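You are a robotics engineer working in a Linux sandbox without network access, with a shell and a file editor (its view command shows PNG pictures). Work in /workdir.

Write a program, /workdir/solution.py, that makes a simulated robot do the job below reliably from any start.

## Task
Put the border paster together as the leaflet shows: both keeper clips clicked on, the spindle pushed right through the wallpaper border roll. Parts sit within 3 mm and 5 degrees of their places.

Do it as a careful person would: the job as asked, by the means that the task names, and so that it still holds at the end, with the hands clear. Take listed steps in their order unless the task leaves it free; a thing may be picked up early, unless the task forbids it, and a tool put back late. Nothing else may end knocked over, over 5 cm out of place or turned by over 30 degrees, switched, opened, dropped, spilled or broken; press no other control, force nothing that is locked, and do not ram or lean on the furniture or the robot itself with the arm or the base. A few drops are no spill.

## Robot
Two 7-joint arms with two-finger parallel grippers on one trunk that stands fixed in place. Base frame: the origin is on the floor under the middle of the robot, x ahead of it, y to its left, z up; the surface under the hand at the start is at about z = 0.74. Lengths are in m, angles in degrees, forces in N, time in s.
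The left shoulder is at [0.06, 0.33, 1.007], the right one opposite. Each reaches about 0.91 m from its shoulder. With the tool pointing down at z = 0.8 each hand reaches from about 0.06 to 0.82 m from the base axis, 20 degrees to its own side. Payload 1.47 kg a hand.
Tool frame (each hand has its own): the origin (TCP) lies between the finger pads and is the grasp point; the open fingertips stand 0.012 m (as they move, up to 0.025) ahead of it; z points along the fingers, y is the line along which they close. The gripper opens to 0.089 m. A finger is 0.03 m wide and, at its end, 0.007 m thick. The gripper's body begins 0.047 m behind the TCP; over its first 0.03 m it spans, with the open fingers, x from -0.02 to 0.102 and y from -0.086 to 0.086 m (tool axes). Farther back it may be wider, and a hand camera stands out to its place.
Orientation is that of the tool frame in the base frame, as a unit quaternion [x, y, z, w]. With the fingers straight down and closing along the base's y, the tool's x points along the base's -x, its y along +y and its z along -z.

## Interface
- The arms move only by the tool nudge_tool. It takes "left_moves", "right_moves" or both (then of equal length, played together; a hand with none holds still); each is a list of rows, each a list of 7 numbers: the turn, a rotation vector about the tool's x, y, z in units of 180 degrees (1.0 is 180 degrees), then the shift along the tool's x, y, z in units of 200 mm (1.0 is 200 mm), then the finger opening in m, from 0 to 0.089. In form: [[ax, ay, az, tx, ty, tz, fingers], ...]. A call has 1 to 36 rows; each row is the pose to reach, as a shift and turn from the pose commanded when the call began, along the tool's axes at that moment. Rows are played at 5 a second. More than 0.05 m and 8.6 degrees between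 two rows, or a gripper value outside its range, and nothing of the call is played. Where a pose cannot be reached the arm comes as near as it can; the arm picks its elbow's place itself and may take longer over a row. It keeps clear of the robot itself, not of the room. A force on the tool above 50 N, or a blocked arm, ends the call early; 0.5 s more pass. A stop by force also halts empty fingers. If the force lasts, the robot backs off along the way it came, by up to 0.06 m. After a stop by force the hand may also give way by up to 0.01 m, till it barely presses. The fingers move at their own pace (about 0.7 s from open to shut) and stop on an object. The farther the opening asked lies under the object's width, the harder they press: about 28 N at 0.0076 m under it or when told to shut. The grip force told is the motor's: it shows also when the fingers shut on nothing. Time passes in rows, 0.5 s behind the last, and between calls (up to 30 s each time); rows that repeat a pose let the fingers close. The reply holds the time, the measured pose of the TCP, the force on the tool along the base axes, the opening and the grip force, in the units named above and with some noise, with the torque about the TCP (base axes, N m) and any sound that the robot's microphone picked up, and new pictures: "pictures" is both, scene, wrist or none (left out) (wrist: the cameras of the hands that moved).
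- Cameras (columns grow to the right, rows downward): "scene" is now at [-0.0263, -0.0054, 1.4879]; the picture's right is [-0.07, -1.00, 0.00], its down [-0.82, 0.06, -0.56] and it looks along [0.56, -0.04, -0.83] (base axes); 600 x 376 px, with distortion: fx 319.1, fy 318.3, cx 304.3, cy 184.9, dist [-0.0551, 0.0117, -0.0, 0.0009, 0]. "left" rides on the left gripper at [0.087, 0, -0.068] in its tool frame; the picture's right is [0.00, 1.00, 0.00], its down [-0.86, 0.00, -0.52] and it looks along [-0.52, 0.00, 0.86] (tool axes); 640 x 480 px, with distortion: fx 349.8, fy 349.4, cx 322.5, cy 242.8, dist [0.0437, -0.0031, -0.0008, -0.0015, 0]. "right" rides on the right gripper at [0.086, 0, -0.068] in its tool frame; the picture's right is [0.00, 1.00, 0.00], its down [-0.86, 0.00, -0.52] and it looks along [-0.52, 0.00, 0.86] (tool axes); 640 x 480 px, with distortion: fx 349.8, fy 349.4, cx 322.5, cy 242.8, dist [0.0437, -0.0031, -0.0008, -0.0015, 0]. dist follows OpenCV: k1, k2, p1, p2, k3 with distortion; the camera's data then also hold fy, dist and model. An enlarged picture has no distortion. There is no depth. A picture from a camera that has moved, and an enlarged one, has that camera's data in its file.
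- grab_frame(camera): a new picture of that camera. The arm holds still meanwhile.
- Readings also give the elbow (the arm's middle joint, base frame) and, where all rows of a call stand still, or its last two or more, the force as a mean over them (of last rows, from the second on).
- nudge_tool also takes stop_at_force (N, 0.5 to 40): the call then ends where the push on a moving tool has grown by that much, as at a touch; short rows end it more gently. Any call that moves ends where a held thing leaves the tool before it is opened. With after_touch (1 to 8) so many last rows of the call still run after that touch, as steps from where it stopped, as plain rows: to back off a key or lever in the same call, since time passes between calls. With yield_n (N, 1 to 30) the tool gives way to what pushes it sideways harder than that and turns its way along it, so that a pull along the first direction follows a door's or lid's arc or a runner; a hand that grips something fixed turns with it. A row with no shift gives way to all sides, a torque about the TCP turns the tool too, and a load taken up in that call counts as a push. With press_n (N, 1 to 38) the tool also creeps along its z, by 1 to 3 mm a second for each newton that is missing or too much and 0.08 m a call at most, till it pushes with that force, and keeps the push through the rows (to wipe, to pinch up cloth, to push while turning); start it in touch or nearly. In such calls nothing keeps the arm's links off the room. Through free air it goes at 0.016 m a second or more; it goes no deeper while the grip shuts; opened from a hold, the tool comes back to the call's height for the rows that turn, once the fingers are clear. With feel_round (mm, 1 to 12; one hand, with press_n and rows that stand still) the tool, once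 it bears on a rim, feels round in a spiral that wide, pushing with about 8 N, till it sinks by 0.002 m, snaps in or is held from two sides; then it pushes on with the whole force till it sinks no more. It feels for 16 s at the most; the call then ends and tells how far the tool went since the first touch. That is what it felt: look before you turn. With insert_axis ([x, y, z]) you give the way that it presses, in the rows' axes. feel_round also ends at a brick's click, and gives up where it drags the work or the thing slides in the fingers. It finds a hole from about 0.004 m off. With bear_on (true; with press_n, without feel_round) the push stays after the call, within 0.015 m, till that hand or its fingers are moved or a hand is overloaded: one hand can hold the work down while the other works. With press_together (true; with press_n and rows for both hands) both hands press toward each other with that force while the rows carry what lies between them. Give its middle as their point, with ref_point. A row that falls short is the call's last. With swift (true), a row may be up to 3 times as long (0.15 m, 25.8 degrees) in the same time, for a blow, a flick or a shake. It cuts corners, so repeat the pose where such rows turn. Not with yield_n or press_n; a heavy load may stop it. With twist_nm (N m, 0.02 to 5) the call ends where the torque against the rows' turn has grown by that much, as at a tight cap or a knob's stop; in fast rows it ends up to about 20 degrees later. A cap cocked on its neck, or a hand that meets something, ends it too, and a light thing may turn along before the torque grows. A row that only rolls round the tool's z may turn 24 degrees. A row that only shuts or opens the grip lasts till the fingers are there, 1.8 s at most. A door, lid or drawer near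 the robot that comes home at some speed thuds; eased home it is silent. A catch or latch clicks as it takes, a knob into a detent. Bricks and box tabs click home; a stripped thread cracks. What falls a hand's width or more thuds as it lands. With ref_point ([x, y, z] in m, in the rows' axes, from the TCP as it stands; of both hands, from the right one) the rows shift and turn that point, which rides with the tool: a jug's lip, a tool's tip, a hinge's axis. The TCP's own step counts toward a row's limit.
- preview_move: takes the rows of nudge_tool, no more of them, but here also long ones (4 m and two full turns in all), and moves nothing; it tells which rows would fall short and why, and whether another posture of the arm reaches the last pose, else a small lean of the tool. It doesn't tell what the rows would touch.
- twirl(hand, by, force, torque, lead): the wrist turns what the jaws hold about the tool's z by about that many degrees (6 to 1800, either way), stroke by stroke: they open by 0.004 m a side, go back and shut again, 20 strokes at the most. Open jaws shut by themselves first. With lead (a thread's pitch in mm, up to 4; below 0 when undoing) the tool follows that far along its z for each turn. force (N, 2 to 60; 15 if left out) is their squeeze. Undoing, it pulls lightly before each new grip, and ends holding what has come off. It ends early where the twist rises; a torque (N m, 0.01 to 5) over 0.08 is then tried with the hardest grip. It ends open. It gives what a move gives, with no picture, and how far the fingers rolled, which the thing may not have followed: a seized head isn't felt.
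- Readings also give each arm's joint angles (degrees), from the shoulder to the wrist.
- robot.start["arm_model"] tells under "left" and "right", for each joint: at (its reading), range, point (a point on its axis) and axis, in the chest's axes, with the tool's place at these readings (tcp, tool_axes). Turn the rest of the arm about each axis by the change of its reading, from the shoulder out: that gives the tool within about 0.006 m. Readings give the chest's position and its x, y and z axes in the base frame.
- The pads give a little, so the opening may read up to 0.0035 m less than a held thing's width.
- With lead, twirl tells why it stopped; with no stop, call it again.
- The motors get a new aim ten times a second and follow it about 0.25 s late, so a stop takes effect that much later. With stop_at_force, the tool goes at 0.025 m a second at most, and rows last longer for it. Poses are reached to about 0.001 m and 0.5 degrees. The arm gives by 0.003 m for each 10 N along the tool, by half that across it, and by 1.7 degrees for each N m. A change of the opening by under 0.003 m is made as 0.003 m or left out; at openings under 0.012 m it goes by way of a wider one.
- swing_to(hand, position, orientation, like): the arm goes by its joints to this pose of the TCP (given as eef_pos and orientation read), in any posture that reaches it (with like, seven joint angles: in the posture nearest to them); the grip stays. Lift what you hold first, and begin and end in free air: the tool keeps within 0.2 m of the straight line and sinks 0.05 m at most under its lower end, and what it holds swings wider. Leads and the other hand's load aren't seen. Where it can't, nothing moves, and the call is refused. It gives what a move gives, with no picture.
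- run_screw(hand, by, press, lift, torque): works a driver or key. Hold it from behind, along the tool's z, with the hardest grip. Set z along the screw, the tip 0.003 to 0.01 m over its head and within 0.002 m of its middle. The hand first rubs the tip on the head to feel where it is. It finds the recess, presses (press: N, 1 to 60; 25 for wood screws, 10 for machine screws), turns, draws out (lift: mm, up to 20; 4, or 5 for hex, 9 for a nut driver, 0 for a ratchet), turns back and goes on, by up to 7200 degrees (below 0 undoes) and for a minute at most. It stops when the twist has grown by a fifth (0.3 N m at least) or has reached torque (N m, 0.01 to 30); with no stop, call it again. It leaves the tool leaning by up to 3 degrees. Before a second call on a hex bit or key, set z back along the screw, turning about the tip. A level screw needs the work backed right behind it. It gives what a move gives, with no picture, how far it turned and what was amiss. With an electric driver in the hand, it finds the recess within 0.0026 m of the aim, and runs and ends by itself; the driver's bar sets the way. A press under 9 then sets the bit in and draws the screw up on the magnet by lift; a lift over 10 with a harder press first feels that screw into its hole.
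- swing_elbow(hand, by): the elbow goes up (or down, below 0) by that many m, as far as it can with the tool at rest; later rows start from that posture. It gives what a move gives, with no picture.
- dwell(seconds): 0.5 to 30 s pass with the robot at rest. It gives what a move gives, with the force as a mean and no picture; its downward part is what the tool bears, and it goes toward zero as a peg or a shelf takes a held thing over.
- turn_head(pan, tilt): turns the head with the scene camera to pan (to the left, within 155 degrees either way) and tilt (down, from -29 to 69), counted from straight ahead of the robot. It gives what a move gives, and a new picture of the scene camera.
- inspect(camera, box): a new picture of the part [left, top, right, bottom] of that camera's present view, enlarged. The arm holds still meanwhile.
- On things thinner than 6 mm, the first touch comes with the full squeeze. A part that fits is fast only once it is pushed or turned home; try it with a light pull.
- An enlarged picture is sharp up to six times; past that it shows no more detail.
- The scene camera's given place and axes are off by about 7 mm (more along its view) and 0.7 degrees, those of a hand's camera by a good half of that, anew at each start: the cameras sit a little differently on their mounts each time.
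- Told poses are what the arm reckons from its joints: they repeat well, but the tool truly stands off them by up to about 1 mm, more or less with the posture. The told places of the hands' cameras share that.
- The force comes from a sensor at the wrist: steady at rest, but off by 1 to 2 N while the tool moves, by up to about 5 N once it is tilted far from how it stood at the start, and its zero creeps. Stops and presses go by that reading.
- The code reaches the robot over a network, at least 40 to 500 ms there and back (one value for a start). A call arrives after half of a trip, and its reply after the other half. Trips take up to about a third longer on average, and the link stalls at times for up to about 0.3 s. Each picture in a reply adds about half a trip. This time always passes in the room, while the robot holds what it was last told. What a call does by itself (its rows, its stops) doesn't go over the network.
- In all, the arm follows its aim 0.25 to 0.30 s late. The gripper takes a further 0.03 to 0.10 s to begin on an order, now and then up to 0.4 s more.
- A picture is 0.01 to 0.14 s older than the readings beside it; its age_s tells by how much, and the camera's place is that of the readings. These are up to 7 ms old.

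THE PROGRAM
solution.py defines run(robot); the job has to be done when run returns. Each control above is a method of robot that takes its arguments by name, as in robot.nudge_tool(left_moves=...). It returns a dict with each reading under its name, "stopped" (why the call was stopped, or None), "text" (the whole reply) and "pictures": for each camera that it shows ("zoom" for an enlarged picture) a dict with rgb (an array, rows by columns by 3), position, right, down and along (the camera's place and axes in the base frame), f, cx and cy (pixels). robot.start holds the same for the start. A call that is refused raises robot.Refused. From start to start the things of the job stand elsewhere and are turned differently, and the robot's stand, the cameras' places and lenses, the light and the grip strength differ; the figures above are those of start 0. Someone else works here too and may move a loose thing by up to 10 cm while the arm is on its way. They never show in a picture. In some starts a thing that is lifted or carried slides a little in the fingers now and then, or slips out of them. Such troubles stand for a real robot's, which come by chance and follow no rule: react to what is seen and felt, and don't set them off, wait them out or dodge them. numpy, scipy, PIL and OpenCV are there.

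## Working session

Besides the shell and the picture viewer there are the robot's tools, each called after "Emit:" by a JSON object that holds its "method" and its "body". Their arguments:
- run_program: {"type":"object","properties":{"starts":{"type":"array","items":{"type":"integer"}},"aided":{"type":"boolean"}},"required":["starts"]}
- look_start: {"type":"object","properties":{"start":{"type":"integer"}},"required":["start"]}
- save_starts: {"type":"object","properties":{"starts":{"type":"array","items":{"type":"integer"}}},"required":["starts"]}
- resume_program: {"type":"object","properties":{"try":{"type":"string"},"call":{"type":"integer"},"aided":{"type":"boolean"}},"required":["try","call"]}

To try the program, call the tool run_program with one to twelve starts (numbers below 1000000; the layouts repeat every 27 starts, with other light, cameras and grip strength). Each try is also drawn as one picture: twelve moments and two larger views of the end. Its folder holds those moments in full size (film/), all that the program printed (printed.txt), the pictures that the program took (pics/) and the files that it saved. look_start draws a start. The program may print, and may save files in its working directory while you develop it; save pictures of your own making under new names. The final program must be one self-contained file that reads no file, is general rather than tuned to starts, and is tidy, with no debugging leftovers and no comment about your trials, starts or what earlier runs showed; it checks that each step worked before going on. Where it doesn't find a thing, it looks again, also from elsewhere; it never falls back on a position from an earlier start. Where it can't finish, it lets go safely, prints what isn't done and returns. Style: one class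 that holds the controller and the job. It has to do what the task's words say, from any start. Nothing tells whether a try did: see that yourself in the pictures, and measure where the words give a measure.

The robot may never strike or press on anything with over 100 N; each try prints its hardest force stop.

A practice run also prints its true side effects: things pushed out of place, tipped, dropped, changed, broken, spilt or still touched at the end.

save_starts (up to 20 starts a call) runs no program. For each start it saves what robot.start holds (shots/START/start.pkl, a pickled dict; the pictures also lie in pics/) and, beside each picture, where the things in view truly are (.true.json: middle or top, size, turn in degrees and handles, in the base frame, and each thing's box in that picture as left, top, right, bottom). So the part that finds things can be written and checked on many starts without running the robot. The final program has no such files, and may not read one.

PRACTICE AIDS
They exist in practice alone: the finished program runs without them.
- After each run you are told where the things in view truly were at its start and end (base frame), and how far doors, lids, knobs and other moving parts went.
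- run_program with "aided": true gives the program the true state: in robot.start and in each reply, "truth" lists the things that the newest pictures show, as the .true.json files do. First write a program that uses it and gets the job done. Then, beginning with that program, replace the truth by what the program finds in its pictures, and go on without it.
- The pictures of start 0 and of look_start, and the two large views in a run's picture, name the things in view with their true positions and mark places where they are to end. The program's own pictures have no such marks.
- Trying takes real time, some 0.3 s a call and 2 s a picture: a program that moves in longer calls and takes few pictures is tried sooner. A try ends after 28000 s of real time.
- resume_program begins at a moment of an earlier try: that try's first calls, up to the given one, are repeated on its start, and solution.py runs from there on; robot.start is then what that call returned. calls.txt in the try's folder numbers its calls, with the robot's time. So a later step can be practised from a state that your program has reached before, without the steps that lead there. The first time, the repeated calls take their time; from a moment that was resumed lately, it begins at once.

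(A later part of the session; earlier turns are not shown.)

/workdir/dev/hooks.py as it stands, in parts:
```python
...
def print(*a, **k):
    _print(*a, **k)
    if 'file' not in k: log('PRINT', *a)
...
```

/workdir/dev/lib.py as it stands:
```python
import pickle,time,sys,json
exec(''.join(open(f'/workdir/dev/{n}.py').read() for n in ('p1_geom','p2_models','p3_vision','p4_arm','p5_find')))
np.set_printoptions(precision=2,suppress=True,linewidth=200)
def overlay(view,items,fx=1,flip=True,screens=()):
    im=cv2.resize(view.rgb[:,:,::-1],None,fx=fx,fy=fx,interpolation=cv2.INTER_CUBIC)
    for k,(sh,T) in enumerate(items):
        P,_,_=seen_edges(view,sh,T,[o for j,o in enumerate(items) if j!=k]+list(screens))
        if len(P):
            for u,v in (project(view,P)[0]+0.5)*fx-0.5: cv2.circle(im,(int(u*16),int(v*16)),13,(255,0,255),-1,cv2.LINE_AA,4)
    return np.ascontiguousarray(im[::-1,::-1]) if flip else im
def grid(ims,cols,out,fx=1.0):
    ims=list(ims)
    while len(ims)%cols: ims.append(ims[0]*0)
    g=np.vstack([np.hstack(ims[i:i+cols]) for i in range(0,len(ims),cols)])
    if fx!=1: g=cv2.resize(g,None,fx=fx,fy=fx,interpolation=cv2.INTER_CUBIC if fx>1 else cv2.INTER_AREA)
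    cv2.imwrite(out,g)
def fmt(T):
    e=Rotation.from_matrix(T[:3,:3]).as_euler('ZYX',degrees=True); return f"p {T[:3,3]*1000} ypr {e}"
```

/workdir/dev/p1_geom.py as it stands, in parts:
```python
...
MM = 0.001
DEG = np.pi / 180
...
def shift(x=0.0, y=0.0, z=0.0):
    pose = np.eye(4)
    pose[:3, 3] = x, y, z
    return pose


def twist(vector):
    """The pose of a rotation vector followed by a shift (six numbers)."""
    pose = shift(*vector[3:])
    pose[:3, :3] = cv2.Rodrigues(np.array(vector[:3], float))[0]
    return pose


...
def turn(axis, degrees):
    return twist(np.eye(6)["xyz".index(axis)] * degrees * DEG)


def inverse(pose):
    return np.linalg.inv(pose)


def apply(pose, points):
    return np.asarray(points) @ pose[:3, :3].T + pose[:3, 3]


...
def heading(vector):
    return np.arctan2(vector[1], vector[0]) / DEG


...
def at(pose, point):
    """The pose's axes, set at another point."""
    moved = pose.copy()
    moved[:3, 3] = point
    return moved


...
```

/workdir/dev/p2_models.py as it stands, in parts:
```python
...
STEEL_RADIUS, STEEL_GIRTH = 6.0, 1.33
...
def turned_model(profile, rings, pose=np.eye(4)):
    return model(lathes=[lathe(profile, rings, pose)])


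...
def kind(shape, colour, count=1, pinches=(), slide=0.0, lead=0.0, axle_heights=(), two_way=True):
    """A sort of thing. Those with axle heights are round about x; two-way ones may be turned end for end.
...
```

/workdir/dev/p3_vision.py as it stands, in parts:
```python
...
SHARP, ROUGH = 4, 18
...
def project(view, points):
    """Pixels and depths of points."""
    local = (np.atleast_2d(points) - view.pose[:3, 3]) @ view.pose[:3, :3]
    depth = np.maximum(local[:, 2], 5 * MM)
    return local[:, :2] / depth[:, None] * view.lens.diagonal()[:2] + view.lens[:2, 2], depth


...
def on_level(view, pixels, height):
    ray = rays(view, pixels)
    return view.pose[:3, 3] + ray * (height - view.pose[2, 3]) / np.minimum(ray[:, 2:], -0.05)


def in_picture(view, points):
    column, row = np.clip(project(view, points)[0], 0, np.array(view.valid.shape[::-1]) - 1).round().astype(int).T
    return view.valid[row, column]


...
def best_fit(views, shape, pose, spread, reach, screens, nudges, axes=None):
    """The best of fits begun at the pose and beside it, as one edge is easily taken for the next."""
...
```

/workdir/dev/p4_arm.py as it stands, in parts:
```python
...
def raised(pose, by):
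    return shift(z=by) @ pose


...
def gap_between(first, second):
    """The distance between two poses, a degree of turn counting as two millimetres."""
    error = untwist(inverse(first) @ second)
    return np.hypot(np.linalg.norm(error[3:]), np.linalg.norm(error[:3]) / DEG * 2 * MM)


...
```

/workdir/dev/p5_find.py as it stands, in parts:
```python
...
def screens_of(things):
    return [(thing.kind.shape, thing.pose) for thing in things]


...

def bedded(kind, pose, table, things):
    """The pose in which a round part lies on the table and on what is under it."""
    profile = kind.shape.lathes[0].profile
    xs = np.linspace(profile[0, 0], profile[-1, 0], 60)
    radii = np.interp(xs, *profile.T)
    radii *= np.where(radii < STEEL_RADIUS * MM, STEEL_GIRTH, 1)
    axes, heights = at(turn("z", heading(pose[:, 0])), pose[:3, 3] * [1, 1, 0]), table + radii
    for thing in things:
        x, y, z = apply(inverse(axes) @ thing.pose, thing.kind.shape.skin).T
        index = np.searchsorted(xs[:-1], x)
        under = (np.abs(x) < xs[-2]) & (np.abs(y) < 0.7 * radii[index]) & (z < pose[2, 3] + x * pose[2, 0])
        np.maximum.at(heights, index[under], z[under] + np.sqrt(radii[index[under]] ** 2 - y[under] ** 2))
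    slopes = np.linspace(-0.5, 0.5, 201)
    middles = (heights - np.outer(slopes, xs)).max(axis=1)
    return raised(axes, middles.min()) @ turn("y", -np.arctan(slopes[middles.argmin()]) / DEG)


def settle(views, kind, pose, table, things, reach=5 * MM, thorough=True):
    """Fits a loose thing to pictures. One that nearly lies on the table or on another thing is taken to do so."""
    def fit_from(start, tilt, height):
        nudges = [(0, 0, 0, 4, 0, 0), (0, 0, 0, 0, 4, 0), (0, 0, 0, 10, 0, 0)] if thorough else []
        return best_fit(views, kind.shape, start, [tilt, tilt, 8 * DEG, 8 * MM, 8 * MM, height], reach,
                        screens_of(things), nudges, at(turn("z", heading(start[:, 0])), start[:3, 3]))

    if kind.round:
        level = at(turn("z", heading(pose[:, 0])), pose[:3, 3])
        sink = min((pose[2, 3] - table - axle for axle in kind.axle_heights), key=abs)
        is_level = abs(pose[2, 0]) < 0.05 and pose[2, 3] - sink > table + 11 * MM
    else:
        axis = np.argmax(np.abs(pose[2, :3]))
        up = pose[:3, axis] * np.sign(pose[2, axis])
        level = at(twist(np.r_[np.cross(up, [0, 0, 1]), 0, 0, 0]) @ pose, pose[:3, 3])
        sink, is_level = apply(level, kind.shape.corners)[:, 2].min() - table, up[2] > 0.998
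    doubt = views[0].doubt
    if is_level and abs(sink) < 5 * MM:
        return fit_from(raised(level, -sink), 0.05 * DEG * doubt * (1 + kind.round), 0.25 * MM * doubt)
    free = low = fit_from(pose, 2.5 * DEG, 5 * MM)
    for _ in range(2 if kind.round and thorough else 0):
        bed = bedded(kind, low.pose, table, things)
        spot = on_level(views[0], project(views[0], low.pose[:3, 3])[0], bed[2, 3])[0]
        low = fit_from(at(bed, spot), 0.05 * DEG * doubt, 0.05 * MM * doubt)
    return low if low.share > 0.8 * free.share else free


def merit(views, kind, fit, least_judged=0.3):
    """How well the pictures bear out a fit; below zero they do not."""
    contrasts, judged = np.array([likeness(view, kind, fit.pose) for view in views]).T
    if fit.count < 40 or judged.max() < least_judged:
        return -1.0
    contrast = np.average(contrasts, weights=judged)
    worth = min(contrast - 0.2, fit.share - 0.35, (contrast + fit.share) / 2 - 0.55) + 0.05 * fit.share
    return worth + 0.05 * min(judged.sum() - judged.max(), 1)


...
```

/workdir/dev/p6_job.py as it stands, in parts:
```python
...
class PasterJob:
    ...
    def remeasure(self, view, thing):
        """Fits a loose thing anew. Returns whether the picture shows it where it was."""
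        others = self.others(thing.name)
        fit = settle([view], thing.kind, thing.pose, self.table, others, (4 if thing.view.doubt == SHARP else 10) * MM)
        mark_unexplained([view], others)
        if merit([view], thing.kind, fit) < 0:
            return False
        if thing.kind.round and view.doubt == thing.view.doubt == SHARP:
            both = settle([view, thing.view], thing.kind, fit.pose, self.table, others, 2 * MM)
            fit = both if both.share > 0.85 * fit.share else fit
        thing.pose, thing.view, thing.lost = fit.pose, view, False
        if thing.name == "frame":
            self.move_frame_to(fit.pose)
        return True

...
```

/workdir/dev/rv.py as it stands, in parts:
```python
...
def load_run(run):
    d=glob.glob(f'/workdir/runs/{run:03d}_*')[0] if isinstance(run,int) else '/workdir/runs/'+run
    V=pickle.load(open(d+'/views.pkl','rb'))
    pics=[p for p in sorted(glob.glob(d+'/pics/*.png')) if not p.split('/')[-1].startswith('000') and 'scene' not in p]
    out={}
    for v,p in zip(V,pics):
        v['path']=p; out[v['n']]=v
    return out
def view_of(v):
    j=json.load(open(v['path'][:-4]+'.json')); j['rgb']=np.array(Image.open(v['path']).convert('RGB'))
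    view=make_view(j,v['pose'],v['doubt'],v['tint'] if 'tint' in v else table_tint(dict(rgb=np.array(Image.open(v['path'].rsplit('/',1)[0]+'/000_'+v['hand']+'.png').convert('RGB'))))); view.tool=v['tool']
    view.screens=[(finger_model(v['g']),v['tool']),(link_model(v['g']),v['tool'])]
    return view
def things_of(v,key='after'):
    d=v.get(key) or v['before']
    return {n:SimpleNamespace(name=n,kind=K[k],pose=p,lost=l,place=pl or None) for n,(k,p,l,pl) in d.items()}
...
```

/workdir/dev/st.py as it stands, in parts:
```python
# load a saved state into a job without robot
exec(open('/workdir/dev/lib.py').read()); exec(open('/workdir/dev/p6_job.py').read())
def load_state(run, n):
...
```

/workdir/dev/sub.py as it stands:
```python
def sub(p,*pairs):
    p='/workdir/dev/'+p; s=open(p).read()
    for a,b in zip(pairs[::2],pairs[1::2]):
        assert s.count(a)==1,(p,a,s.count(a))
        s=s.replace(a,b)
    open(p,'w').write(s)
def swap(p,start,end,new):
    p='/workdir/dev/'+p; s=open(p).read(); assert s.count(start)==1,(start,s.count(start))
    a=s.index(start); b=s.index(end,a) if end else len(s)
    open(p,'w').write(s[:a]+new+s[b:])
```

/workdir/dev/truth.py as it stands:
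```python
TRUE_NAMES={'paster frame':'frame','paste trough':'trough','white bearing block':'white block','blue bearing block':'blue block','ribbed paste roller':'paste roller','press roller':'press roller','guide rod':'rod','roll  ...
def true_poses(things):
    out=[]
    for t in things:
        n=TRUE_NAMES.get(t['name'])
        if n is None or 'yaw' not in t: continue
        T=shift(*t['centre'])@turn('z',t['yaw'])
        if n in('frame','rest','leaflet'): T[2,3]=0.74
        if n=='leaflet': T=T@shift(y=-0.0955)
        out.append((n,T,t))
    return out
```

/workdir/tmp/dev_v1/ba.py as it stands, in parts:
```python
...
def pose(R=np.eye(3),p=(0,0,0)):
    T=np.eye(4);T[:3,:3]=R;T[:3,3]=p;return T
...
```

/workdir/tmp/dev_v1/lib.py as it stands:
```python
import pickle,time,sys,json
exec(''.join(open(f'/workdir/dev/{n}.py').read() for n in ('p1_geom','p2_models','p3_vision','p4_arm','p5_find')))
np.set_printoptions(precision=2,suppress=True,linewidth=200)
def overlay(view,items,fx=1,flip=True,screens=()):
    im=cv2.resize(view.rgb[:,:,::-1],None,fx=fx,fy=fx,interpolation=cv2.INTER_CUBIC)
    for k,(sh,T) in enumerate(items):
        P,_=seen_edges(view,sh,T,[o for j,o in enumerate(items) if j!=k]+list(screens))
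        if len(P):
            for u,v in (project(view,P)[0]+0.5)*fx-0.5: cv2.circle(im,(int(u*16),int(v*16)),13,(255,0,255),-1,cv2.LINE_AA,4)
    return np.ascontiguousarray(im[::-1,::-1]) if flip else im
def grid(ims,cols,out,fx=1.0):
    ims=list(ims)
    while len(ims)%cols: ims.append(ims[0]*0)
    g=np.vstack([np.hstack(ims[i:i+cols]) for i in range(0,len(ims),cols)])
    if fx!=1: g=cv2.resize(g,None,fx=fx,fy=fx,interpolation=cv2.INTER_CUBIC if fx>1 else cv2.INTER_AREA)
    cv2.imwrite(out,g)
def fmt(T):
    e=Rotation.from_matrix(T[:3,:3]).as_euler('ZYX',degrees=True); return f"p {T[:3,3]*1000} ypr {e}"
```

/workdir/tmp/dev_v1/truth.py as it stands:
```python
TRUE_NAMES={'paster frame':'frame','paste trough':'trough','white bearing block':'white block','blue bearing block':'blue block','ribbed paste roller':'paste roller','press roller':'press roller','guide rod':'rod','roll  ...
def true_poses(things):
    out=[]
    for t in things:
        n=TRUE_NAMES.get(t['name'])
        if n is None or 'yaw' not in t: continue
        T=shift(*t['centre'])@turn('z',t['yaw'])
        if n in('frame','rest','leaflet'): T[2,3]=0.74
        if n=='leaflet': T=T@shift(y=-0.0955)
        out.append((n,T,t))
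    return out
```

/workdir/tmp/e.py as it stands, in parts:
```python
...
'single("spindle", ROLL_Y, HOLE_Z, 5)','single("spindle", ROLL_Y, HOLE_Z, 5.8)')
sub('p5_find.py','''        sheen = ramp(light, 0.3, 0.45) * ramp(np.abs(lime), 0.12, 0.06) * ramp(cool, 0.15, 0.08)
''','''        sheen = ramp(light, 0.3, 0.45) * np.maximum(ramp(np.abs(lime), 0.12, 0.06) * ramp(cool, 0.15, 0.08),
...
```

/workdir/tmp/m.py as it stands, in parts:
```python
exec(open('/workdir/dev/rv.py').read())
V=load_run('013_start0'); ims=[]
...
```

```bash
cd /workdir; cat dev/rv.py | head -60; head -12 runs/019_start92/log.txt | cut -c1-400; grep -n spindle runs/019_start92/log.txt | head -20 | cut -c1-160; python3 dev/rv.py 019_start92 361 369
```

```text
# helpers to reload a run's views
exec(open('/workdir/dev/lib.py').read())
import glob
from PIL import Image
exec(open('/workdir/dev/truth.py').read())
K=make_kinds()
def load_run(run):
    d=glob.glob(f'/workdir/runs/{run:03d}_*')[0] if isinstance(run,int) else '/workdir/runs/'+run
    V=pickle.load(open(d+'/views.pkl','rb'))
    pics=[p for p in sorted(glob.glob(d+'/pics/*.png')) if not p.split('/')[-1].startswith('000') and 'scene' not in p]
    out={}
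    for v,p in zip(V,pics):
        v['path']=p; out[v['n']]=v
    return out
def view_of(v):
    j=json.load(open(v['path'][:-4]+'.json')); j['rgb']=np.array(Image.open(v['path']).convert('RGB'))
    view=make_view(j,v['pose'],v['doubt'],v['tint'] if 'tint' in v else table_tint(dict(rgb=np.array(Image.open(v['path'].rsplit('/',1)[0]+'/000_'+v['hand']+'.png').convert('RGB'))))); view.tool=v['tool']
    view.screens=[(finger_model(v['g']),v['tool']),(link_model(v['g']),v['tool'])]
    return view
def things_of(v,key='after'):
    d=v.get(key) or v['before']
    return {n:SimpleNamespace(name=n,kind=K[k],pose=p,lost=l,place=pl or None) for n,(k,p,l,pl) in d.items()}
def draw(v,key='after',fx=1.0,flip=False):
    return overlay(view_of(v),[(t.kind.shape,t.pose) for t in things_of(v,key).values() if not t.lost and t.name!='leaflet'],fx,flip)
if __name__=='__main__' and len(sys.argv)>2 and sys.argv[0].endswith('/rv.py'):
    V=load_run(int(sys.argv[1]) if sys.argv[1].isdigit() else sys.argv[1]); ims=[]
    for a in sys.argv[2:]:
        raw=a.endswith('r'); v=V[int(a.rstrip('r'))]
        im=view_of(v).rgb[:,:,::-1].copy() if raw else draw(v)
        cv2.putText(im,a,(5,20),0,0.6,(0,255,255),2); ims.append(im)
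    grid(ims,min(2,len(ims)) if len(ims)<=4 else 3,'/workdir/tmp/v.png',1.0 if len(ims)<=4 else 0.8)
[10]   #5 discover  new frame[8, 10, -3] unfound []
[27] mount right [2.5, 0.1, 5.4, -0.5, -0.2, -0.3] table 0.7406 frame [451.89 -19.29 740.56] -1.35 [0, 1, 1]
[50] mount left [3.7, -1.7, -3.1, 0.1, 0.1, -0.2] table 0.7408 frame [451.99 -20.04 740.76] -1.37 [0, 0, 1]
[71]   #37 discover  new unfound ['rest']
[71]   #37 discover  new clip 1[-1, 0, 0] wiper[0, 0, 1] white block 1[0, 0, 1] roll[0, 0, 1] trough[-1, 1, 1] blue block 1[0, 0, 0] pot? spindle[4, -6, -23] paste roller[2, 0, -9] white block 2[0, 0, 0] clip 2[0, 0, 1] blue block 2[0, -1, 0] rest? press roller[0, 0, -1] rod[-1, 0, 0] unfound []
[71] STEP trough #37
[106]   #40 TRUTH spindle is 24 off, at [0.596, 0.285, 0.772] -68.0 0
[114]   took right cost 0.5 tilt 0 gaps 24/8 g 56.1 F 27.9 q [11, 14, 0, 137, 0, 30, 112]
[124]   #48 held 0.95/297 slid [-0.2, 0.4, -0.3] frame [0.3, 0.8, -0.2, 0.0, -0.0, 0.1] off [-0.5, -0.6, 107.4, -0.1, -0.3, -0.2] lag [-0.4, 0.1, 0.2]
[129]   #50 held 0.88/270 slid [0.1, 0.0, -0.2] off [0.0, 0.0, 20.0, -0.1, -0.6, -0.1] lag [0.2, 0.0, -0.1]
[134]   #53 held 0.90/265 slid [0.1, 0.0, -0.0] off [0.5, 0.4, -0.1, -0.1, -0.3, -0.2] lag [0.4, 0.6, 1.4]
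[138]   #57 fitted 0.92/372 [0.4, 0.3, 0.3, -0.1, 0.3, -0.2] true [-1, 0, 1]
5:[71]   #37 discover  new clip 1[-1, 0, 0] wiper[0, 0, 1] white block 1[0, 0, 1] roll[0, 0, 1] trough[-1, 1, 1] blue block 1[0, 0, 0] pot? spindle[4, -6, -23] 
7:[106]   #40 TRUTH spindle is 24 off, at [0.596, 0.285, 0.772] -68.0 0
85:[608]   #296 observe rod [-1, 1, 1] moved spindle11
108:[724] STEP spindle #357
109:[734]   #361 observe spindle [-1, -4, -10] moved spindle15
135:[829] PRINT Setback: the spindle does not go through.
144:[886] STEP spindle #431
145:[894]   #434 observe spindle [0, -4, -10] moved
172:[986] PRINT Setback: the spindle does not go through.
181:[1048] STEP spindle #502
182:[1057]   #505 observe spindle [1, -4, -9] moved
206:[1145] PRINT Setback: the spindle does not go through.
216:[1207] STEP spindle #571
217:[1214]   #574 observe spindle [1, -3, -9] moved
247:[1313] PRINT Setback: the spindle does not go through.
256:[1374] STEP spindle #646
257:[1383]   #649 observe spindle [0, -3, -7] moved
281:[1479] PRINT Setback: the spindle does not go through.
290:[1541] STEP spindle #721
291:[1549]   #724 observe spindle [0, 0, 1] moved spindle7
```

View /workdir/tmp/v.png

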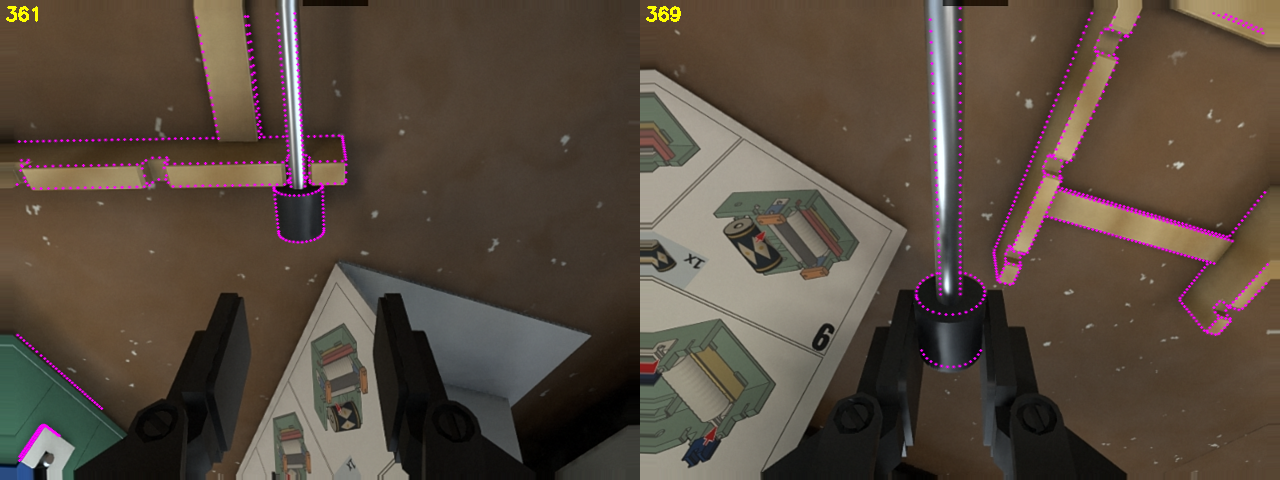

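```bash
cd /workdir; cp dev/p5_find.py tmp/p5_old.py; python3 - <<'E'
exec(open('/workdir/dev/sub.py').read())
swap('p5_find.py','def bedded(','def merit(','''def bedded(kind, pose, table, things):
    """The pose in which a round part lies on the table and on what is under it, once it has rolled off any brink."""
    profile = kind.shape.lathes[0].profile
    xs = np.linspace(profile[0, 0], profile[-1, 0], 60)
    radii = np.interp(xs, *profile.T)
    radii *= np.where(radii < STEEL_RADIUS * MM, STEEL_GIRTH, 1)
    axes, points = at(turn("z", heading(pose[:, 0])), pose[:3, 3] * [1, 1, 0]), np.zeros((0, 3))
    for thing in things:
        skin = apply(inverse(axes) @ thing.pose, thing.kind.shape.skin)
        stands_firm = not thing.kind.round and thing.name != "leaflet"
        under = stands_firm | (skin[:, 2] < pose[2, 3] + skin[:, 0] * pose[2, 0])
        points = np.vstack([points, skin[under & (np.abs(skin[:, 1]) < radii.max())]])
    slopes, beds = np.linspace(-0.8, 0.8, 321), []
    for play in itertools.product((0, -2.5 * MM, 2.5 * MM), (0, -2.5 * MM, 2.5 * MM), (0,)):
        x, y, z = (points + play).T
        index, heights = np.searchsorted(xs[:-1], x), table + radii
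        under = (np.abs(x) < xs[-2]) & (np.abs(y) < 0.7 * radii[index])
        np.maximum.at(heights, index[under], z[under] + np.sqrt(radii[index[under]] ** 2 - y[under] ** 2))
        middles = (heights - np.outer(slopes, xs)).max(axis=1)
        beds.append((middles.min(), slopes[middles.argmin()]))
    height, slope = beds[0] if beds[0][0] < min(beds)[0] + 2 * MM else min(beds)
    return raised(axes, height) @ turn("y", -np.arctan(slope) / DEG)


def seen_alike(view, kind, pose, goal):
    """A round part's goal pose, slid level so that the picture shows it where it shows the other pose."""
    axis = np.outer(np.linspace(*kind.shape.bounds[0, :, 0], 21), [1, 0, 0])
    anchor = np.average(axis, axis=0, weights=in_picture(view, apply(pose, axis)) + 1e-6)
    point = apply(goal, anchor)
    return shift(*(on_level(view, project(view, apply(pose, anchor))[0], point[2])[0] - point)) @ goal


def settle(views, kind, pose, table, things, reach=5 * MM, thorough=True):
    """Fits a loose thing to pictures. One that nearly lies on the table or on another thing is taken to do so."""
    def fit_from(start, is_borne):
        tilt, height = (0.05 * DEG * doubt, 0.25 * MM * doubt) if is_borne else (2.5 * DEG, 5 * MM)
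        nudges = [(0, 0, 0, 4, 0, 0), (0, 0, 0, 0, 4, 0), (0, 0, 0, 10, 0, 0)] if thorough else []
        return best_fit(views, kind.shape, start, [tilt, tilt, 8 * DEG, 8 * MM, 8 * MM, height], reach,
                        screens_of(things), nudges, at(turn("z", heading(start[:, 0])), start[:3, 3]))

    doubt = views[0].doubt
    if not kind.round:
        axis = np.argmax(np.abs(pose[2, :3]))
        up = pose[:3, axis] * np.sign(pose[2, axis])
        level = at(twist(np.r_[np.cross(up, [0, 0, 1]), 0, 0, 0]) @ pose, pose[:3, 3])
        sink = apply(level, kind.shape.corners)[:, 2].min() - table
        return fit_from(raised(level, -sink), True) if up[2] > 0.998 and abs(sink) < 5 * MM else fit_from(pose, False)
    if not thorough:
        return fit_from(pose, False)
    # One picture hardly tells a slim part's height, so each way in which it could be borne is tried.
    lies = [at(turn("z", heading(pose[:, 0])), [*pose[:2, 3], table + axle]) for axle in kind.axle_heights]
    starts, fits = [(pose, lie) for lie in [bedded(kind, pose, table, things), *lies]], []
    for seen, lie in starts:
        start = seen_alike(views[0], kind, seen, lie)
        if len(fits) < 5 and all(gap_between(start, fit.pose) > 3 * MM for _, fit in fits):
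            fit = fit_from(start, True)
            bed = bedded(kind, fit.pose, table, things)
            is_borne = abs((bed - fit.pose)[2, 3]) + 0.06 * abs((bed - fit.pose)[2, 0]) < 3 * MM
            if is_borne and fit.share > 0.85:
                return fit
            fits.append((fit.share + 0.15 * is_borne, fit))
            starts.append((fit.pose, bed))
    free = fit_from(pose, False)
    return max(fits + [(free.share - 0.05, free)], key=lambda found: found[0])[1]


''')
sub('p6_job.py','both = settle([view, thing.view], thing.kind, fit.pose, self.table, others, 2 * MM)','both = settle([view, thing.view], thing.kind, fit.pose, self.table, others, 3 * MM)')
E
cat > tmp/rt.py <<'E'
# re-fit round parts in all close looks of aided runs, from true pose with errors
exec(open('/workdir/dev/rv.py').read().split("if __name__")[0])
old={}; 
new_settle=settle
src=open('/workdir/tmp/p5_old.py').read(); a=src.index('def bedded('); b=src.index('def merit(')
exec(src[a:b].replace('bedded','bedded0').replace('def settle','def settle0'))
rows=[]; tt=[0,0]
for run in sys.argv[1:]:
    V=load_run(run)
    for n,v in V.items():
        if v['held'] or v['doubt']!=SHARP or not v['truth'] or 'after' not in v or v['g']>0.085: continue
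        th=things_of(v,'before'); tr=true_poses(v['truth'])
        for name,t in th.items():
            if not t.kind.round or t.place or t.lost: continue
            c=apply(inverse(v['tool']),t.pose[:3,3])
            if abs(c[1])>0.02 or abs(c[0])>0.11 or c[2]>0.14: continue
            T=[T for k,T,_ in tr if k==name]
            if not T: continue
            view=view_of(v); oth=[x for k,x in th.items() if k!=name and not x.lost]
            out=[]
            for i,f in enumerate((settle0,new_settle)):
                t0=time.time(); fit=f([view],t.kind,t.pose,v['table'],oth,4*MM); tt[i]+=time.time()-t0
                out.append(f"{((fit.pose-T[0])[:3,3]*1000).round().astype(int).tolist()} tilt {np.arcsin(fit.pose[2,0])/DEG:.1f} {fit.share:.2f}")
            print(run[4:],n,name,'was',((t.pose-T[0])[:3,3]*1000).round().astype(int).tolist(),'| old',out[0],'| new',out[1])
print(tt)
E
python3 tmp/rt.py 019_start92 019_start87 019_start88 016_start72 016_start57 016_start66 019_start85
```

```text
start92 98 paste roller was [2, 0, -9] | old [0, 4, -9] tilt -0.1 0.57 | new [-1, 2, 0] tilt 0.0 0.84
start92 153 press roller was [-1, 2, 0] | old [0, 1, 0] tilt -0.0 0.85 | new [0, 1, -1] tilt 0.0 0.91
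start92 296 rod was [-1, 1, 1] | old [-1, 1, 1] tilt -0.0 0.83 | new [-1, 1, 0] tilt -0.0 0.82
start92 340 roll was [-2, 0, 1] | old [0, 0, 1] tilt -0.1 0.81 | new [0, 0, 1] tilt -0.1 0.81
start92 361 spindle was [12, -8, -17] | old [-1, -4, -10] tilt 3.1 0.84 | new [4, 1, 3] tilt -2.9 0.62
start92 434 spindle was [1, -4, -9] | old [0, -4, -9] tilt 2.1 0.85 | new [-1, -1, 4] tilt -2.9 0.86
start92 505 spindle was [2, -4, -9] | old [1, -4, -9] tilt 1.9 0.84 | new [0, -1, 4] tilt -2.9 0.84
start92 574 spindle was [1, -4, -9] | old [0, -3, -8] tilt 1.7 0.88 | new [-1, 0, 4] tilt -2.6 0.87
start92 649 spindle was [1, -3, -7] | old [0, -3, -7] tilt 1.1 0.86 | new [-1, 0, 4] tilt -2.9 0.85
start92 724 spindle was [1, -3, -5] | old [-1, 0, 0] tilt -0.0 0.74 | new [0, 0, 3] tilt -2.9 0.88
start87 95 paste roller was [0, 0, 1] | old [-1, 2, 1] tilt 0.0 0.82 | new [-1, 2, 1] tilt -0.0 0.83
start87 153 press roller was [-1, 1, 0] | old [0, 1, 1] tilt -0.0 0.78 | new [0, 1, 0] tilt -0.0 0.83
start87 278 spindle was [0, 2, 1] | old [-1, 3, 1] tilt -0.0 0.87 | new [-1, 2, 0] tilt -0.0 0.88
start87 289 spindle was [0, 2, 1] | old [-1, 3, 1] tilt -0.0 0.92 | new [-1, 2, 0] tilt -0.0 0.93
start87 292 rod was [1, 2, 0] | old [-1, 1, 0] tilt 0.0 0.81 | new [-1, 1, 0] tilt 0.6 0.80
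start87 303 rod was [5, 2, 9] | old [0, 2, 0] tilt 0.0 0.87 | new [0, 2, 0] tilt 0.0 0.86
start87 307 rod was [0, 2, 0] | old [-1, 0, 1] tilt 0.0 0.88 | new [-1, 0, 0] tilt -0.0 0.90
start87 338 roll was [0, 1, 0] | old [0, 0, 1] tilt -0.1 0.81 | new [0, 0, 1] tilt -0.0 0.81
start87 359 spindle was [1, 1, 1] | old [0, 2, 1] tilt -0.0 0.82 | new [0, 1, 0] tilt -0.0 0.82
start88 100 paste roller was [0, 1, 1] | old [-1, 1, 0] tilt -0.1 0.84 | new [-1, 1, 0] tilt -0.0 0.84
start88 158 press roller was [-1, -1, 0] | old [-1, 0, 0] tilt -0.0 0.87 | new [-1, 0, 0] tilt 0.0 0.89
start88 249 spindle was [-4, 1, 1] | old [0, 2, 1] tilt -0.0 0.79 | new [0, 0, 3] tilt -2.9 0.87
start88 260 spindle was [-1, 2, 1] | old [-1, 2, 1] tilt -0.0 0.91 | new [0, 0, -1] tilt -0.0 0.94
start88 263 rod was [-1, -3, 1] | old [-1, -1, 1] tilt -0.0 0.82 | new [-1, -1, 1] tilt -0.0 0.82
start88 284 roll was [1, 1, 1] | old [0, 0, 1] tilt -0.2 0.84 | new [0, 0, 1] tilt -0.1 0.82
start88 304 spindle was [-1, 2, 1] | old [0, 0, 1] tilt -0.0 0.80 | new [0, 0, 0] tilt -0.0 0.85
start72 100 paste roller was [0, 1, -1] | old [0, 2, 0] tilt 0.1 0.85 | new [0, 2, -1] tilt -0.0 0.87
start72 156 press roller was [1, 1, 0] | old [1, 1, 0] tilt -0.0 0.90 | new [1, 1, -1] tilt 0.0 0.91
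start72 249 spindle was [0, 2, 0] | old [-1, 2, 0] tilt -0.0 0.84 | new [-1, 2, 0] tilt -0.0 0.89
start72 249 rod was [1, 2, 4] | old [-1, 1, 1] tilt -2.6 0.87 | new [0, 1, 1] tilt -2.9 0.86
start72 260 spindle was [0, 1, 0] | old [-1, 2, 0] tilt -0.1 0.93 | new [-1, 2, 0] tilt -0.0 0.96
start72 263 rod was [0, 2, 4] | old [0, 2, 1] tilt -2.9 0.77 | new [0, 2, 1] tilt -3.2 0.78
start72 338 rod was [-2, -1, 8] | old [0, 2, 1] tilt -2.9 0.83 | new [0, 2, 1] tilt -2.9 0.82
start72 348 rod was [2, 2, 8] | old [1, 2, 1] tilt -2.9 0.81 | new [1, 2, 1] tilt -2.9 0.82
start72 358 rod was [1, 1, 7] | old [1, 2, 1] tilt -2.9 0.84 | new [1, 2, 1] tilt -2.9 0.85
start72 368 rod was [-1, -2, 22] | old [0, 1, 22] tilt 0.0 0.64 | new [1, 1, 1] tilt -2.9 0.83
start72 378 rod was [-2, -3, 22] | old [0, 1, 22] tilt 0.0 0.65 | new [1, 2, 1] tilt -2.9 0.81
start66 99 paste roller was [0, -1, 0] | old [0, -1, 0] tilt -0.0 0.84 | new [0, -1, -1] tilt 0.0 0.86
start66 102 paste roller was [0, -1, 0] | old [0, 1, 0] tilt -0.0 0.85 | new [0, 1, -1] tilt -0.0 0.84
start66 105 paste roller was [0, 1, 0] | old [0, -1, 0] tilt -0.0 0.85 | new [0, -1, -1] tilt 0.0 0.87
start66 108 paste roller was [0, -1, 0] | old [0, 1, 0] tilt -0.0 0.84 | new [0, 1, 0] tilt -0.0 0.84
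start66 160 press roller was [0, 1, -1] | old [0, 1, -1] tilt -0.0 0.86 | new [0, 1, -1] tilt 0.0 0.91
start66 243 rod was [0, 1, 0] | old [-1, 1, 0] tilt -0.0 0.88 | new [-1, 1, -1] tilt 0.0 0.90
start66 276 roll was [-1, 1, 1] | old [-1, 1, 1] tilt -0.1 0.84 | new [-1, 1, 1] tilt -0.1 0.83
start66 296 spindle was [1, 1, -1] | old [-1, 2, 0] tilt -0.0 0.76 | new [-1, 1, -1] tilt -0.0 0.87
start85 100 paste roller was [0, 1, 0] | old [-1, -1, 0] tilt -0.0 0.84 | new [0, 1, 0] tilt -0.0 0.86
start85 154 press roller was [-1, 0, 0] | old [-1, 0, 0] tilt 0.0 0.82 | new [-1, 0, -1] tilt 0.0 0.88
start85 266 rod was [0, 0, 1] | old [-1, -1, 1] tilt -0.0 0.92 | new [-1, -1, 1] tilt -0.0 0.93
start85 287 roll was [1, 0, 1] | old [0, 0, 1] tilt -0.1 0.85 | new [0, 0, 1] tilt -0.0 0.85
start85 307 spindle was [0, 0, 0] | old [0, 1, 1] tilt -0.0 0.85 | new [0, 1, 0] tilt -0.0 0.90
[7.6328771114349365, 11.813112497329712]
```

```bash
cd /workdir; python3 - <<'E'
exec(open('/workdir/dev/sub.py').read())
sub('p5_find.py',"itertools.product((0, -2.5 * MM, 2.5 * MM), (0, -2.5 * MM, 2.5 * MM), (0,))","itertools.product((0, -6 * MM, 6 * MM), (0, -2.5 * MM, 2.5 * MM), (0,))",
"profile[-1, 0], 60)","profile[-1, 0], 100)")
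E
python3 tmp/rt.py 019_start92 019_start88 016_start72 016_start63 016_start59 019_start83| grep -E "spindle|rod|\[[0-9]+\.[0-9]+,"
```

```text
start92 296 rod was [-1, 1, 1] | old [-1, 1, 1] tilt -0.0 0.83 | new [-1, 1, 0] tilt -0.0 0.82
start92 361 spindle was [12, -8, -17] | old [-1, -4, -10] tilt 3.1 0.84 | new [5, 1, 3] tilt -2.9 0.61
start92 434 spindle was [1, -4, -9] | old [0, -4, -9] tilt 2.1 0.85 | new [-1, -1, 4] tilt -2.9 0.86
start92 505 spindle was [2, -4, -9] | old [1, -4, -9] tilt 1.9 0.84 | new [0, -1, 4] tilt -2.9 0.85
start92 574 spindle was [1, -4, -9] | old [0, -3, -8] tilt 1.7 0.88 | new [-1, 0, 4] tilt -2.6 0.87
start92 649 spindle was [1, -3, -7] | old [0, -3, -7] tilt 1.1 0.86 | new [-1, 0, 4] tilt -2.9 0.85
start92 724 spindle was [1, -3, -5] | old [-1, 0, 0] tilt -0.0 0.74 | new [0, 0, 3] tilt -2.9 0.88
start88 249 spindle was [-4, 1, 1] | old [0, 2, 1] tilt -0.0 0.79 | new [0, 0, 3] tilt -2.9 0.87
start88 260 spindle was [-1, 2, 1] | old [-1, 2, 1] tilt -0.0 0.91 | new [0, 0, -1] tilt -0.0 0.94
start88 263 rod was [-1, -3, 1] | old [-1, -1, 1] tilt -0.0 0.82 | new [-1, -1, 1] tilt -0.0 0.82
start88 304 spindle was [-1, 2, 1] | old [0, 0, 1] tilt -0.0 0.80 | new [0, 0, 0] tilt -0.0 0.85
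start72 249 spindle was [0, 2, 0] | old [-1, 2, 0] tilt -0.0 0.84 | new [-1, 2, 0] tilt -0.0 0.89
start72 249 rod was [1, 2, 4] | old [-1, 1, 1] tilt -2.6 0.87 | new [0, 1, 1] tilt -2.9 0.86
start72 260 spindle was [0, 1, 0] | old [-1, 2, 0] tilt -0.1 0.93 | new [-1, 2, 0] tilt -0.0 0.96
start72 263 rod was [0, 2, 4] | old [0, 2, 1] tilt -2.9 0.77 | new [0, 2, 1] tilt -3.2 0.79
start72 338 rod was [-2, -1, 8] | old [0, 2, 1] tilt -2.9 0.83 | new [0, 2, 1] tilt -2.9 0.82
start72 348 rod was [2, 2, 8] | old [1, 2, 1] tilt -2.9 0.81 | new [1, 2, 1] tilt -2.9 0.83
start72 358 rod was [1, 1, 7] | old [1, 2, 1] tilt -2.9 0.84 | new [1, 2, 1] tilt -2.9 0.84
start72 368 rod was [-1, -2, 22] | old [0, 1, 22] tilt 0.0 0.64 | new [1, 1, 1] tilt -2.9 0.83
start72 378 rod was [-2, -3, 22] | old [0, 1, 22] tilt 0.0 0.65 | new [1, 2, 1] tilt -2.9 0.81
start63 237 rod was [-2, -1, 0] | old [-1, -3, 1] tilt 0.0 0.88 | new [-1, 0, 1] tilt 0.0 0.89
start63 291 spindle was [1, 1, 0] | old [0, 1, 1] tilt -0.0 0.85 | new [0, 1, 1] tilt -0.0 0.84
start59 247 spindle was [0, 2, 1] | old [1, 2, 0] tilt -0.0 0.70 | new [0, 1, -1] tilt -0.0 0.73
start59 258 spindle was [0, 2, 0] | old [0, 3, 0] tilt -0.0 0.78 | new [-1, 2, -1] tilt -0.0 0.81
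start59 261 rod was [0, -2, -3] | old [0, -1, -1] tilt -0.0 0.72 | new [0, -1, -1] tilt -0.0 0.71
start59 313 spindle was [1, 1, 0] | old [-1, 2, 0] tilt -0.1 0.81 | new [-1, 1, 3] tilt -2.9 0.91
start83 273 rod was [-2, 1, 0] | old [-1, 1, 0] tilt -0.0 0.88 | new [-1, 1, 0] tilt -0.0 0.88
start83 312 spindle was [0, 1, 0] | old [1, 2, 0] tilt -0.0 0.78 | new [1, 1, 0] tilt -0.0 0.86
[7.13974928855896, 10.993157386779785]
```

```bash
cd /workdir; cat > tmp/rt2.py <<'E'
exec(open('/workdir/dev/rv.py').read().split("if __name__")[0])
for run,n in (('019_start88',249),('019_start92',434),('016_start59',313)):
    v=load_run(run)[n]; th=things_of(v,'before'); t=th['spindle']; tr=true_poses(v['truth'])
    T=[T for k,T,_ in tr if k=='spindle'][0]; R=[T for k,T,_ in tr if k=='rest']
    oth=[x for k,x in th.items() if k!='spindle' and not x.lost]
    print(run,'true in est. rest',fmt(inverse(th['rest'].pose)@T), '| est', fmt(inverse(th['rest'].pose)@t.pose), '| rest z',th['rest'].pose[2,3]-v['table'], R and fmt(inverse(R[0])@th['rest'].pose))
    print('  bed of true',fmt(inverse(th['rest'].pose)@bedded(t.kind,T,v['table'],oth)))
    _b=best_fit
    def best_fit(*a):
        f=_b(*a); print('    ',fmt(inverse(th['rest'].pose)@a[2]),'->',fmt(inverse(th['rest'].pose)@f.pose),round(f.share,2), 'bed',fmt(inverse(th['rest'].pose)@bedded(t.kind,f.pose,v['table'],oth))); return f
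    settle([view_of(v)],t.kind,t.pose,v['table'],oth,4*MM); best_fit=_b
E
python3 tmp/rt2.py
```

```text
019_start88 true in est. rest p [ 6.63 96.34 32.27] ypr [ 0.51 -0.02  0.05] | est p [ 5.45 92.92 32.93] ypr [-1.62 -0.01  0.05] | rest z -0.0008812059910915382 p [-0.09 -0.4  -0.18] ypr [-0.51  0.02 -0.05]
  bed of true p [ 6.63 96.33 35.86] ypr [ 0.51 -2.6   0.05]
     p [ 4.37 92.92 35.4 ] ypr [-1.62  2.84  0.05] -> p [ 6.57 96.31 35.37] ypr [-0.58  2.84  0.05] 0.87 bed p [ 6.57 96.31 35.49] ypr [-0.58  2.56  0.05]
019_start92 true in est. rest p [ 6.29 95.11 31.47] ypr [-0.15 -0.06 -0.01] | est p [10.   94.52 22.45] ypr [ 0.44 -2.83 -0.23] | rest z -0.00024992238037579995 p [-0.17 -0.44  0.51] ypr [0.15 0.06 0.01]
  bed of true p [ 6.29 95.11 32.  ] ypr [-0.15 -0.06 -0.01]
     p [ 7.6  94.64 31.99] ypr [ 0.44 -0.06 -0.01] -> p [ 6.02 93.6  31.85] ypr [ 0.39 -0.05 -0.01] 0.73 bed p [ 6.02 93.6  32.01] ypr [ 0.39 -0.06 -0.01]
     p [16.   94.21  7.25] ypr [ 0.44 -0.06 -0.01] -> p [19.13 93.38  7.28] ypr [ 1.3  -0.07 -0.01] 0.66 bed p [19.09 93.39 35.29] ypr [ 1.3   2.8  -0.01]
     p [10.81 93.84 35.28] ypr [ 1.3   2.8  -0.01] -> p [ 6.46 93.53 35.16] ypr [ 0.56  2.8  -0.01] 0.86 bed p [ 6.46 93.53 35.37] ypr [ 0.56  2.51 -0.01]
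016_start59 true in est. rest p [ 10.03 -94.49  32.31] ypr [ 0.06 -0.04  0.07] | est p [  8.88 -93.9   32.17] ypr [-0.94 -0.01  0.07] | rest z -0.00036939575091954335 p [ 0.08 -1.12 -0.42] ypr [-0.06  0.04 -0.07]
  bed of true p [ 10.03 -94.49  31.98] ypr [ 0.06 -0.04  0.07]
     p [  8.8  -93.89  35.47] ypr [-0.94  2.82  0.07] -> p [  9.15 -96.21  35.39] ypr [0.56 2.82 0.07] 0.91 bed p [  9.15 -96.21  35.34] ypr [0.56 2.54 0.07]
```

```bash
cd /workdir; python3 - <<'E'
exec(open('/workdir/dev/sub.py').read())
sub('p5_find.py',"itertools.product((0, -6 * MM, 6 * MM), (0, -2.5 * MM, 2.5 * MM), (0,))","np.array(list(itertools.product((0, -5, 5), (0, -1.5, 1.5, -3, 3), (0,)))) * MM",
"(np.abs(y) < 0.7 * radii[index])","(np.abs(y) < 0.5 * radii[index])","fit.share + 0.15 * is_borne","fit.share + 0.25 * is_borne")
E
cat > tmp/rt3.py <<'E'
exec(open('/workdir/dev/rv.py').read().split("if __name__")[0])
cases=[]
for run,ns in (('019_start88',(249,260,304)),('019_start92',(434,505,724)),('016_start59',(247,258,313)),('016_start63',(291,)),('019_start83',(312,)),('019_start85',(307,)),('019_start87',(278,359))):
    V=load_run(run)
    for n in ns:
        v=V[n]; th=things_of(v,'before'); T=[T for k,T,_ in true_poses(v['truth']) if k=='spindle'][0]
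        cases.append((view_of(v),T,screens_of([x for k,x in th.items() if k!='spindle' and not x.lost])))
print([t for k,T,t in true_poses(v['truth']) if k=='spindle'])
for r in (10.7,11,11.3,11.6):
  out=[]
  for x0 in (76,77,78,79):
    sh=turned_model([(-101, 1.5), (-96, 3.1), (x0, 3.1), (x0, r), (101, r)], [(-101, 1.5), (-96, 3.1), (x0, r), (101, r)])
    f=[best_fit([v],sh,T,[.1*DEG,.1*DEG,4*DEG,4*MM,4*MM,.3*MM],2*MM,s,[(0,0,0,2,0,0)],at(turn('z',heading(T[:,0])),T[:3,3])) for v,T,s in cases]
    out.append(f"{np.mean([a.share for a in f]):.3f}({np.mean([(inverse(c[1])@a.pose)[0,3]*1000 for a,c in zip(f,cases)]):.1f})")
  print(r,out)
E
python3 tmp/rt3.py; python3 tmp/rt.py 019_start92 019_start88 016_start59 | grep spindle
```

```text
[{'name': 'roll spindle', 'centre': [0.525, 0.235, 0.772], 'size': [0.202, 0.022, 0.022], 'yaw': -86.0, 'tilt': 0, 'foot_top_z': [0.761, 0.783]}]
10.7 ['0.814(-0.4)', '0.800(-0.3)', '0.886(-0.6)', '0.919(-1.3)']
11 ['0.752(-0.8)', '0.722(-0.2)', '0.795(-0.9)', '0.860(-1.5)']
11.3 ['0.692(-0.8)', '0.674(-0.4)', '0.755(-1.2)', '0.783(-1.7)']
11.6 ['0.673(-0.8)', '0.659(-0.7)', '0.731(-1.4)', '0.751(-1.9)']
start92 361 spindle was [12, -8, -17] | old [-1, -4, -10] tilt 3.1 0.84 | new [4, 2, 3] tilt -2.9 0.64
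start92 434 spindle was [1, -4, -9] | old [0, -4, -9] tilt 2.1 0.85 | new [-2, 0, 0] tilt -0.0 0.73
start92 505 spindle was [2, -4, -9] | old [1, -4, -9] tilt 1.9 0.84 | new [0, -1, 0] tilt -0.0 0.72
start92 574 spindle was [1, -4, -9] | old [0, -3, -8] tilt 1.7 0.88 | new [-1, 0, 0] tilt -0.0 0.80
start92 649 spindle was [1, -3, -7] | old [0, -3, -7] tilt 1.1 0.86 | new [-1, 0, 0] tilt -0.0 0.72
start92 724 spindle was [1, -3, -5] | old [-1, 0, 0] tilt -0.0 0.74 | new [0, 0, 0] tilt -0.0 0.76
start88 249 spindle was [-4, 1, 1] | old [0, 2, 1] tilt -0.0 0.79 | new [0, 0, -1] tilt -0.0 0.84
start88 260 spindle was [-1, 2, 1] | old [-1, 2, 1] tilt -0.0 0.91 | new [0, 0, -1] tilt -0.0 0.94
start88 304 spindle was [-1, 2, 1] | old [0, 0, 1] tilt -0.0 0.80 | new [0, 0, 0] tilt -0.0 0.85
start59 247 spindle was [0, 2, 1] | old [1, 2, 0] tilt -0.0 0.70 | new [0, 1, -1] tilt -0.0 0.74
start59 258 spindle was [0, 2, 0] | old [0, 3, 0] tilt -0.0 0.78 | new [-1, 2, -1] tilt -0.0 0.81
start59 313 spindle was [1, 1, 0] | old [-1, 2, 0] tilt -0.1 0.81 | new [-1, 2, 0] tilt -0.0 0.81
```

```bash
cd /workdir; sed -i 's/for r in (10.7,11,11.3,11.6):/for r,x1 in itertools.product((10.3,10.55,10.8),(99,100,101)):/; s/for x0 in (76,77,78,79)/for x0 in (77,78,79,80)/; s/(101, r)/(x1, r)/g; s/print(r,out)/print(r,x1,out)/' tmp/rt3.py; python3 tmp/rt3.py
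```

```text
[{'name': 'roll spindle', 'centre': [0.525, 0.235, 0.772], 'size': [0.202, 0.022, 0.022], 'yaw': -86.0, 'tilt': 0, 'foot_top_z': [0.761, 0.783]}]
10.3 99 ['0.820(1.0)', '0.736(0.3)', '0.724(-0.1)', '0.716(-0.9)']
10.3 100 ['0.817(0.5)', '0.820(0.1)', '0.740(-0.2)', '0.717(-0.4)']
10.3 101 ['0.736(-0.2)', '0.816(-0.4)', '0.835(-0.9)', '0.729(-0.9)']
10.55 99 ['0.914(0.8)', '0.827(0.1)', '0.806(-0.4)', '0.802(-1.2)']
10.55 100 ['0.884(0.2)', '0.913(-0.2)', '0.818(-0.5)', '0.796(-0.8)']
10.55 101 ['0.806(-0.4)', '0.888(-0.6)', '0.916(-1.1)', '0.811(-1.2)']
10.8 99 ['0.912(0.6)', '0.830(-0.0)', '0.807(-0.6)', '0.806(-0.9)']
10.8 100 ['0.881(0.1)', '0.911(-0.4)', '0.826(-0.7)', '0.803(-0.9)']
10.8 101 ['0.796(-0.3)', '0.864(-0.7)', '0.918(-1.4)', '0.814(-1.4)']
```

```bash
cd /workdir; grep -B4 -A12 REFUSED runs/019_start87/log.txt | cut -c1-170; grep -B3 -A8 REFUSED runs/019_start92/log.txt | cut -c1-170; grep -n -i "swing_to" runs/019_start92/calls.txt | sed -n '58,66p' | cut -c1-250
```

```text
[333]   #167 fitted 0.89/238 [-0.4, 0.5, -1.6, -0.3, -0.2, -0.1] true [0, 2, 0]
[333] STEP clip 2 #167
[343]   #171 discover clip 2 new unfound ['rod']
[351]   took right cost 2.1 tilt 15 gaps 24/8 g 18.0 F 25.3 q [8, 24, 0, 124, 26, 22, 116]
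[354]    REFUSED swing_to it found no way there; nothing moved
[354] PRINT Setback: found no way for the arm.
[361]    #180 feel 4 stop short 1.8 [0.5, 0.4, 0.3]
[365] SEARCH frame #183
[369]   #186 discover frame new unfound ['rod']
[369] STEP clip 2 #186
[378]   #189 discover clip 2 new unfound ['rod']
[384]   took right cost 2.1 tilt 15 gaps 24/8 g 18.0 F 24.7 q [8, 24, 0, 124, 27, 22, -64]
[390]   #196 held 0.90/160 slid [-0.7, 0.2, 1.6] off [-0.1, -0.3, 22.8, -1.5, -0.1, 0.0] lag [0.1, -0.1, 0.4]
[403]    #206 heard: snap
[404]    #206 press True [-3.1, -4.4, 15.3] lag [0.5, 1.0, 14.0]
[409]    #211 eased [4.8, 1.0, 0.8]
[414]   #215 fitted 0.89/225 [-0.1, -0.4, 0.7, -0.8, -0.5, -0.3] true [0, 0, 0]
[390]   #192 fitted 0.98/228 [-0.0, 0.5, 0.1, 0.2, -0.1, -0.1] true [0, 0, 1]
[390] STEP clip 1 #192
[407]   took left cost 2.1 tilt 15 gaps 24/8 g 18.0 F 27.8 q [70, 64, 0, 53, -14, 54, -123]
[411]    REFUSED swing_to it found no way there; nothing moved
[411] PRINT Setback: found no way for the arm.
[422] SEARCH frame #207
[428] STEP clip 1 #210
[441]   took left cost 2.1 tilt 15 gaps 24/8 g 18.0 F 28.0 q [70, 65, 0, 52, -14, 54, 57]
[448]   #220 held 0.96/160 slid [-0.1, 0.1, -0.1] off [0.3, -0.7, 21.8, 0.2, 0.1, -0.1] lag [0.3, -0.2, 0.1]
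[460]    #229 heard: snap
[461]    #229 press True [-5.6, 3.5, 16.9] lag [-0.3, -0.5, 11.3]
[466]    #233 eased [0.1, -0.2, 2.5]
--
[470] ASIDE wiper #237 [ 482. -230.  751.] -1
[491]   #241 discover wiper new unfound ['rod']
[501]   took right cost 7.1 tilt 45 gaps 24/8 g 14.1 F 28.3 q [8, 37, 0, 105, 61, 53, 49]
[505]    REFUSED swing_to it found no way there; nothing moved
[505] PRINT Setback: found no way for the arm.
[516] SEARCH frame #253
[522]   #257 discover frame new unfound ['rod']
[522] ASIDE wiper #257 [ 482. -229.  751.] -1
[550]   took right cost 7.2 tilt 30 gaps 24/8 g 14.1 F 28.1 q [13, 34, 0, 107, 46, 43, 66]
[565]    #270 feel 4 stop short 1.6 [-0.1, -0.3, 0.0]
[568]   #274 observe wiper [-2, 0, 0] moved
[568] STEP wiper #274
359:359 732.0 s swing_to
367:367 752.8 s swing_to
410:410 841.0 s swing_to
417:417 854.1 s swing_to
420:420 863.1 s swing_to
422:422 868.6 s swing_to
424:424 874.8 s swing_to
426:426 877.9 s swing_to
428:428 881.5 s swing_to
```

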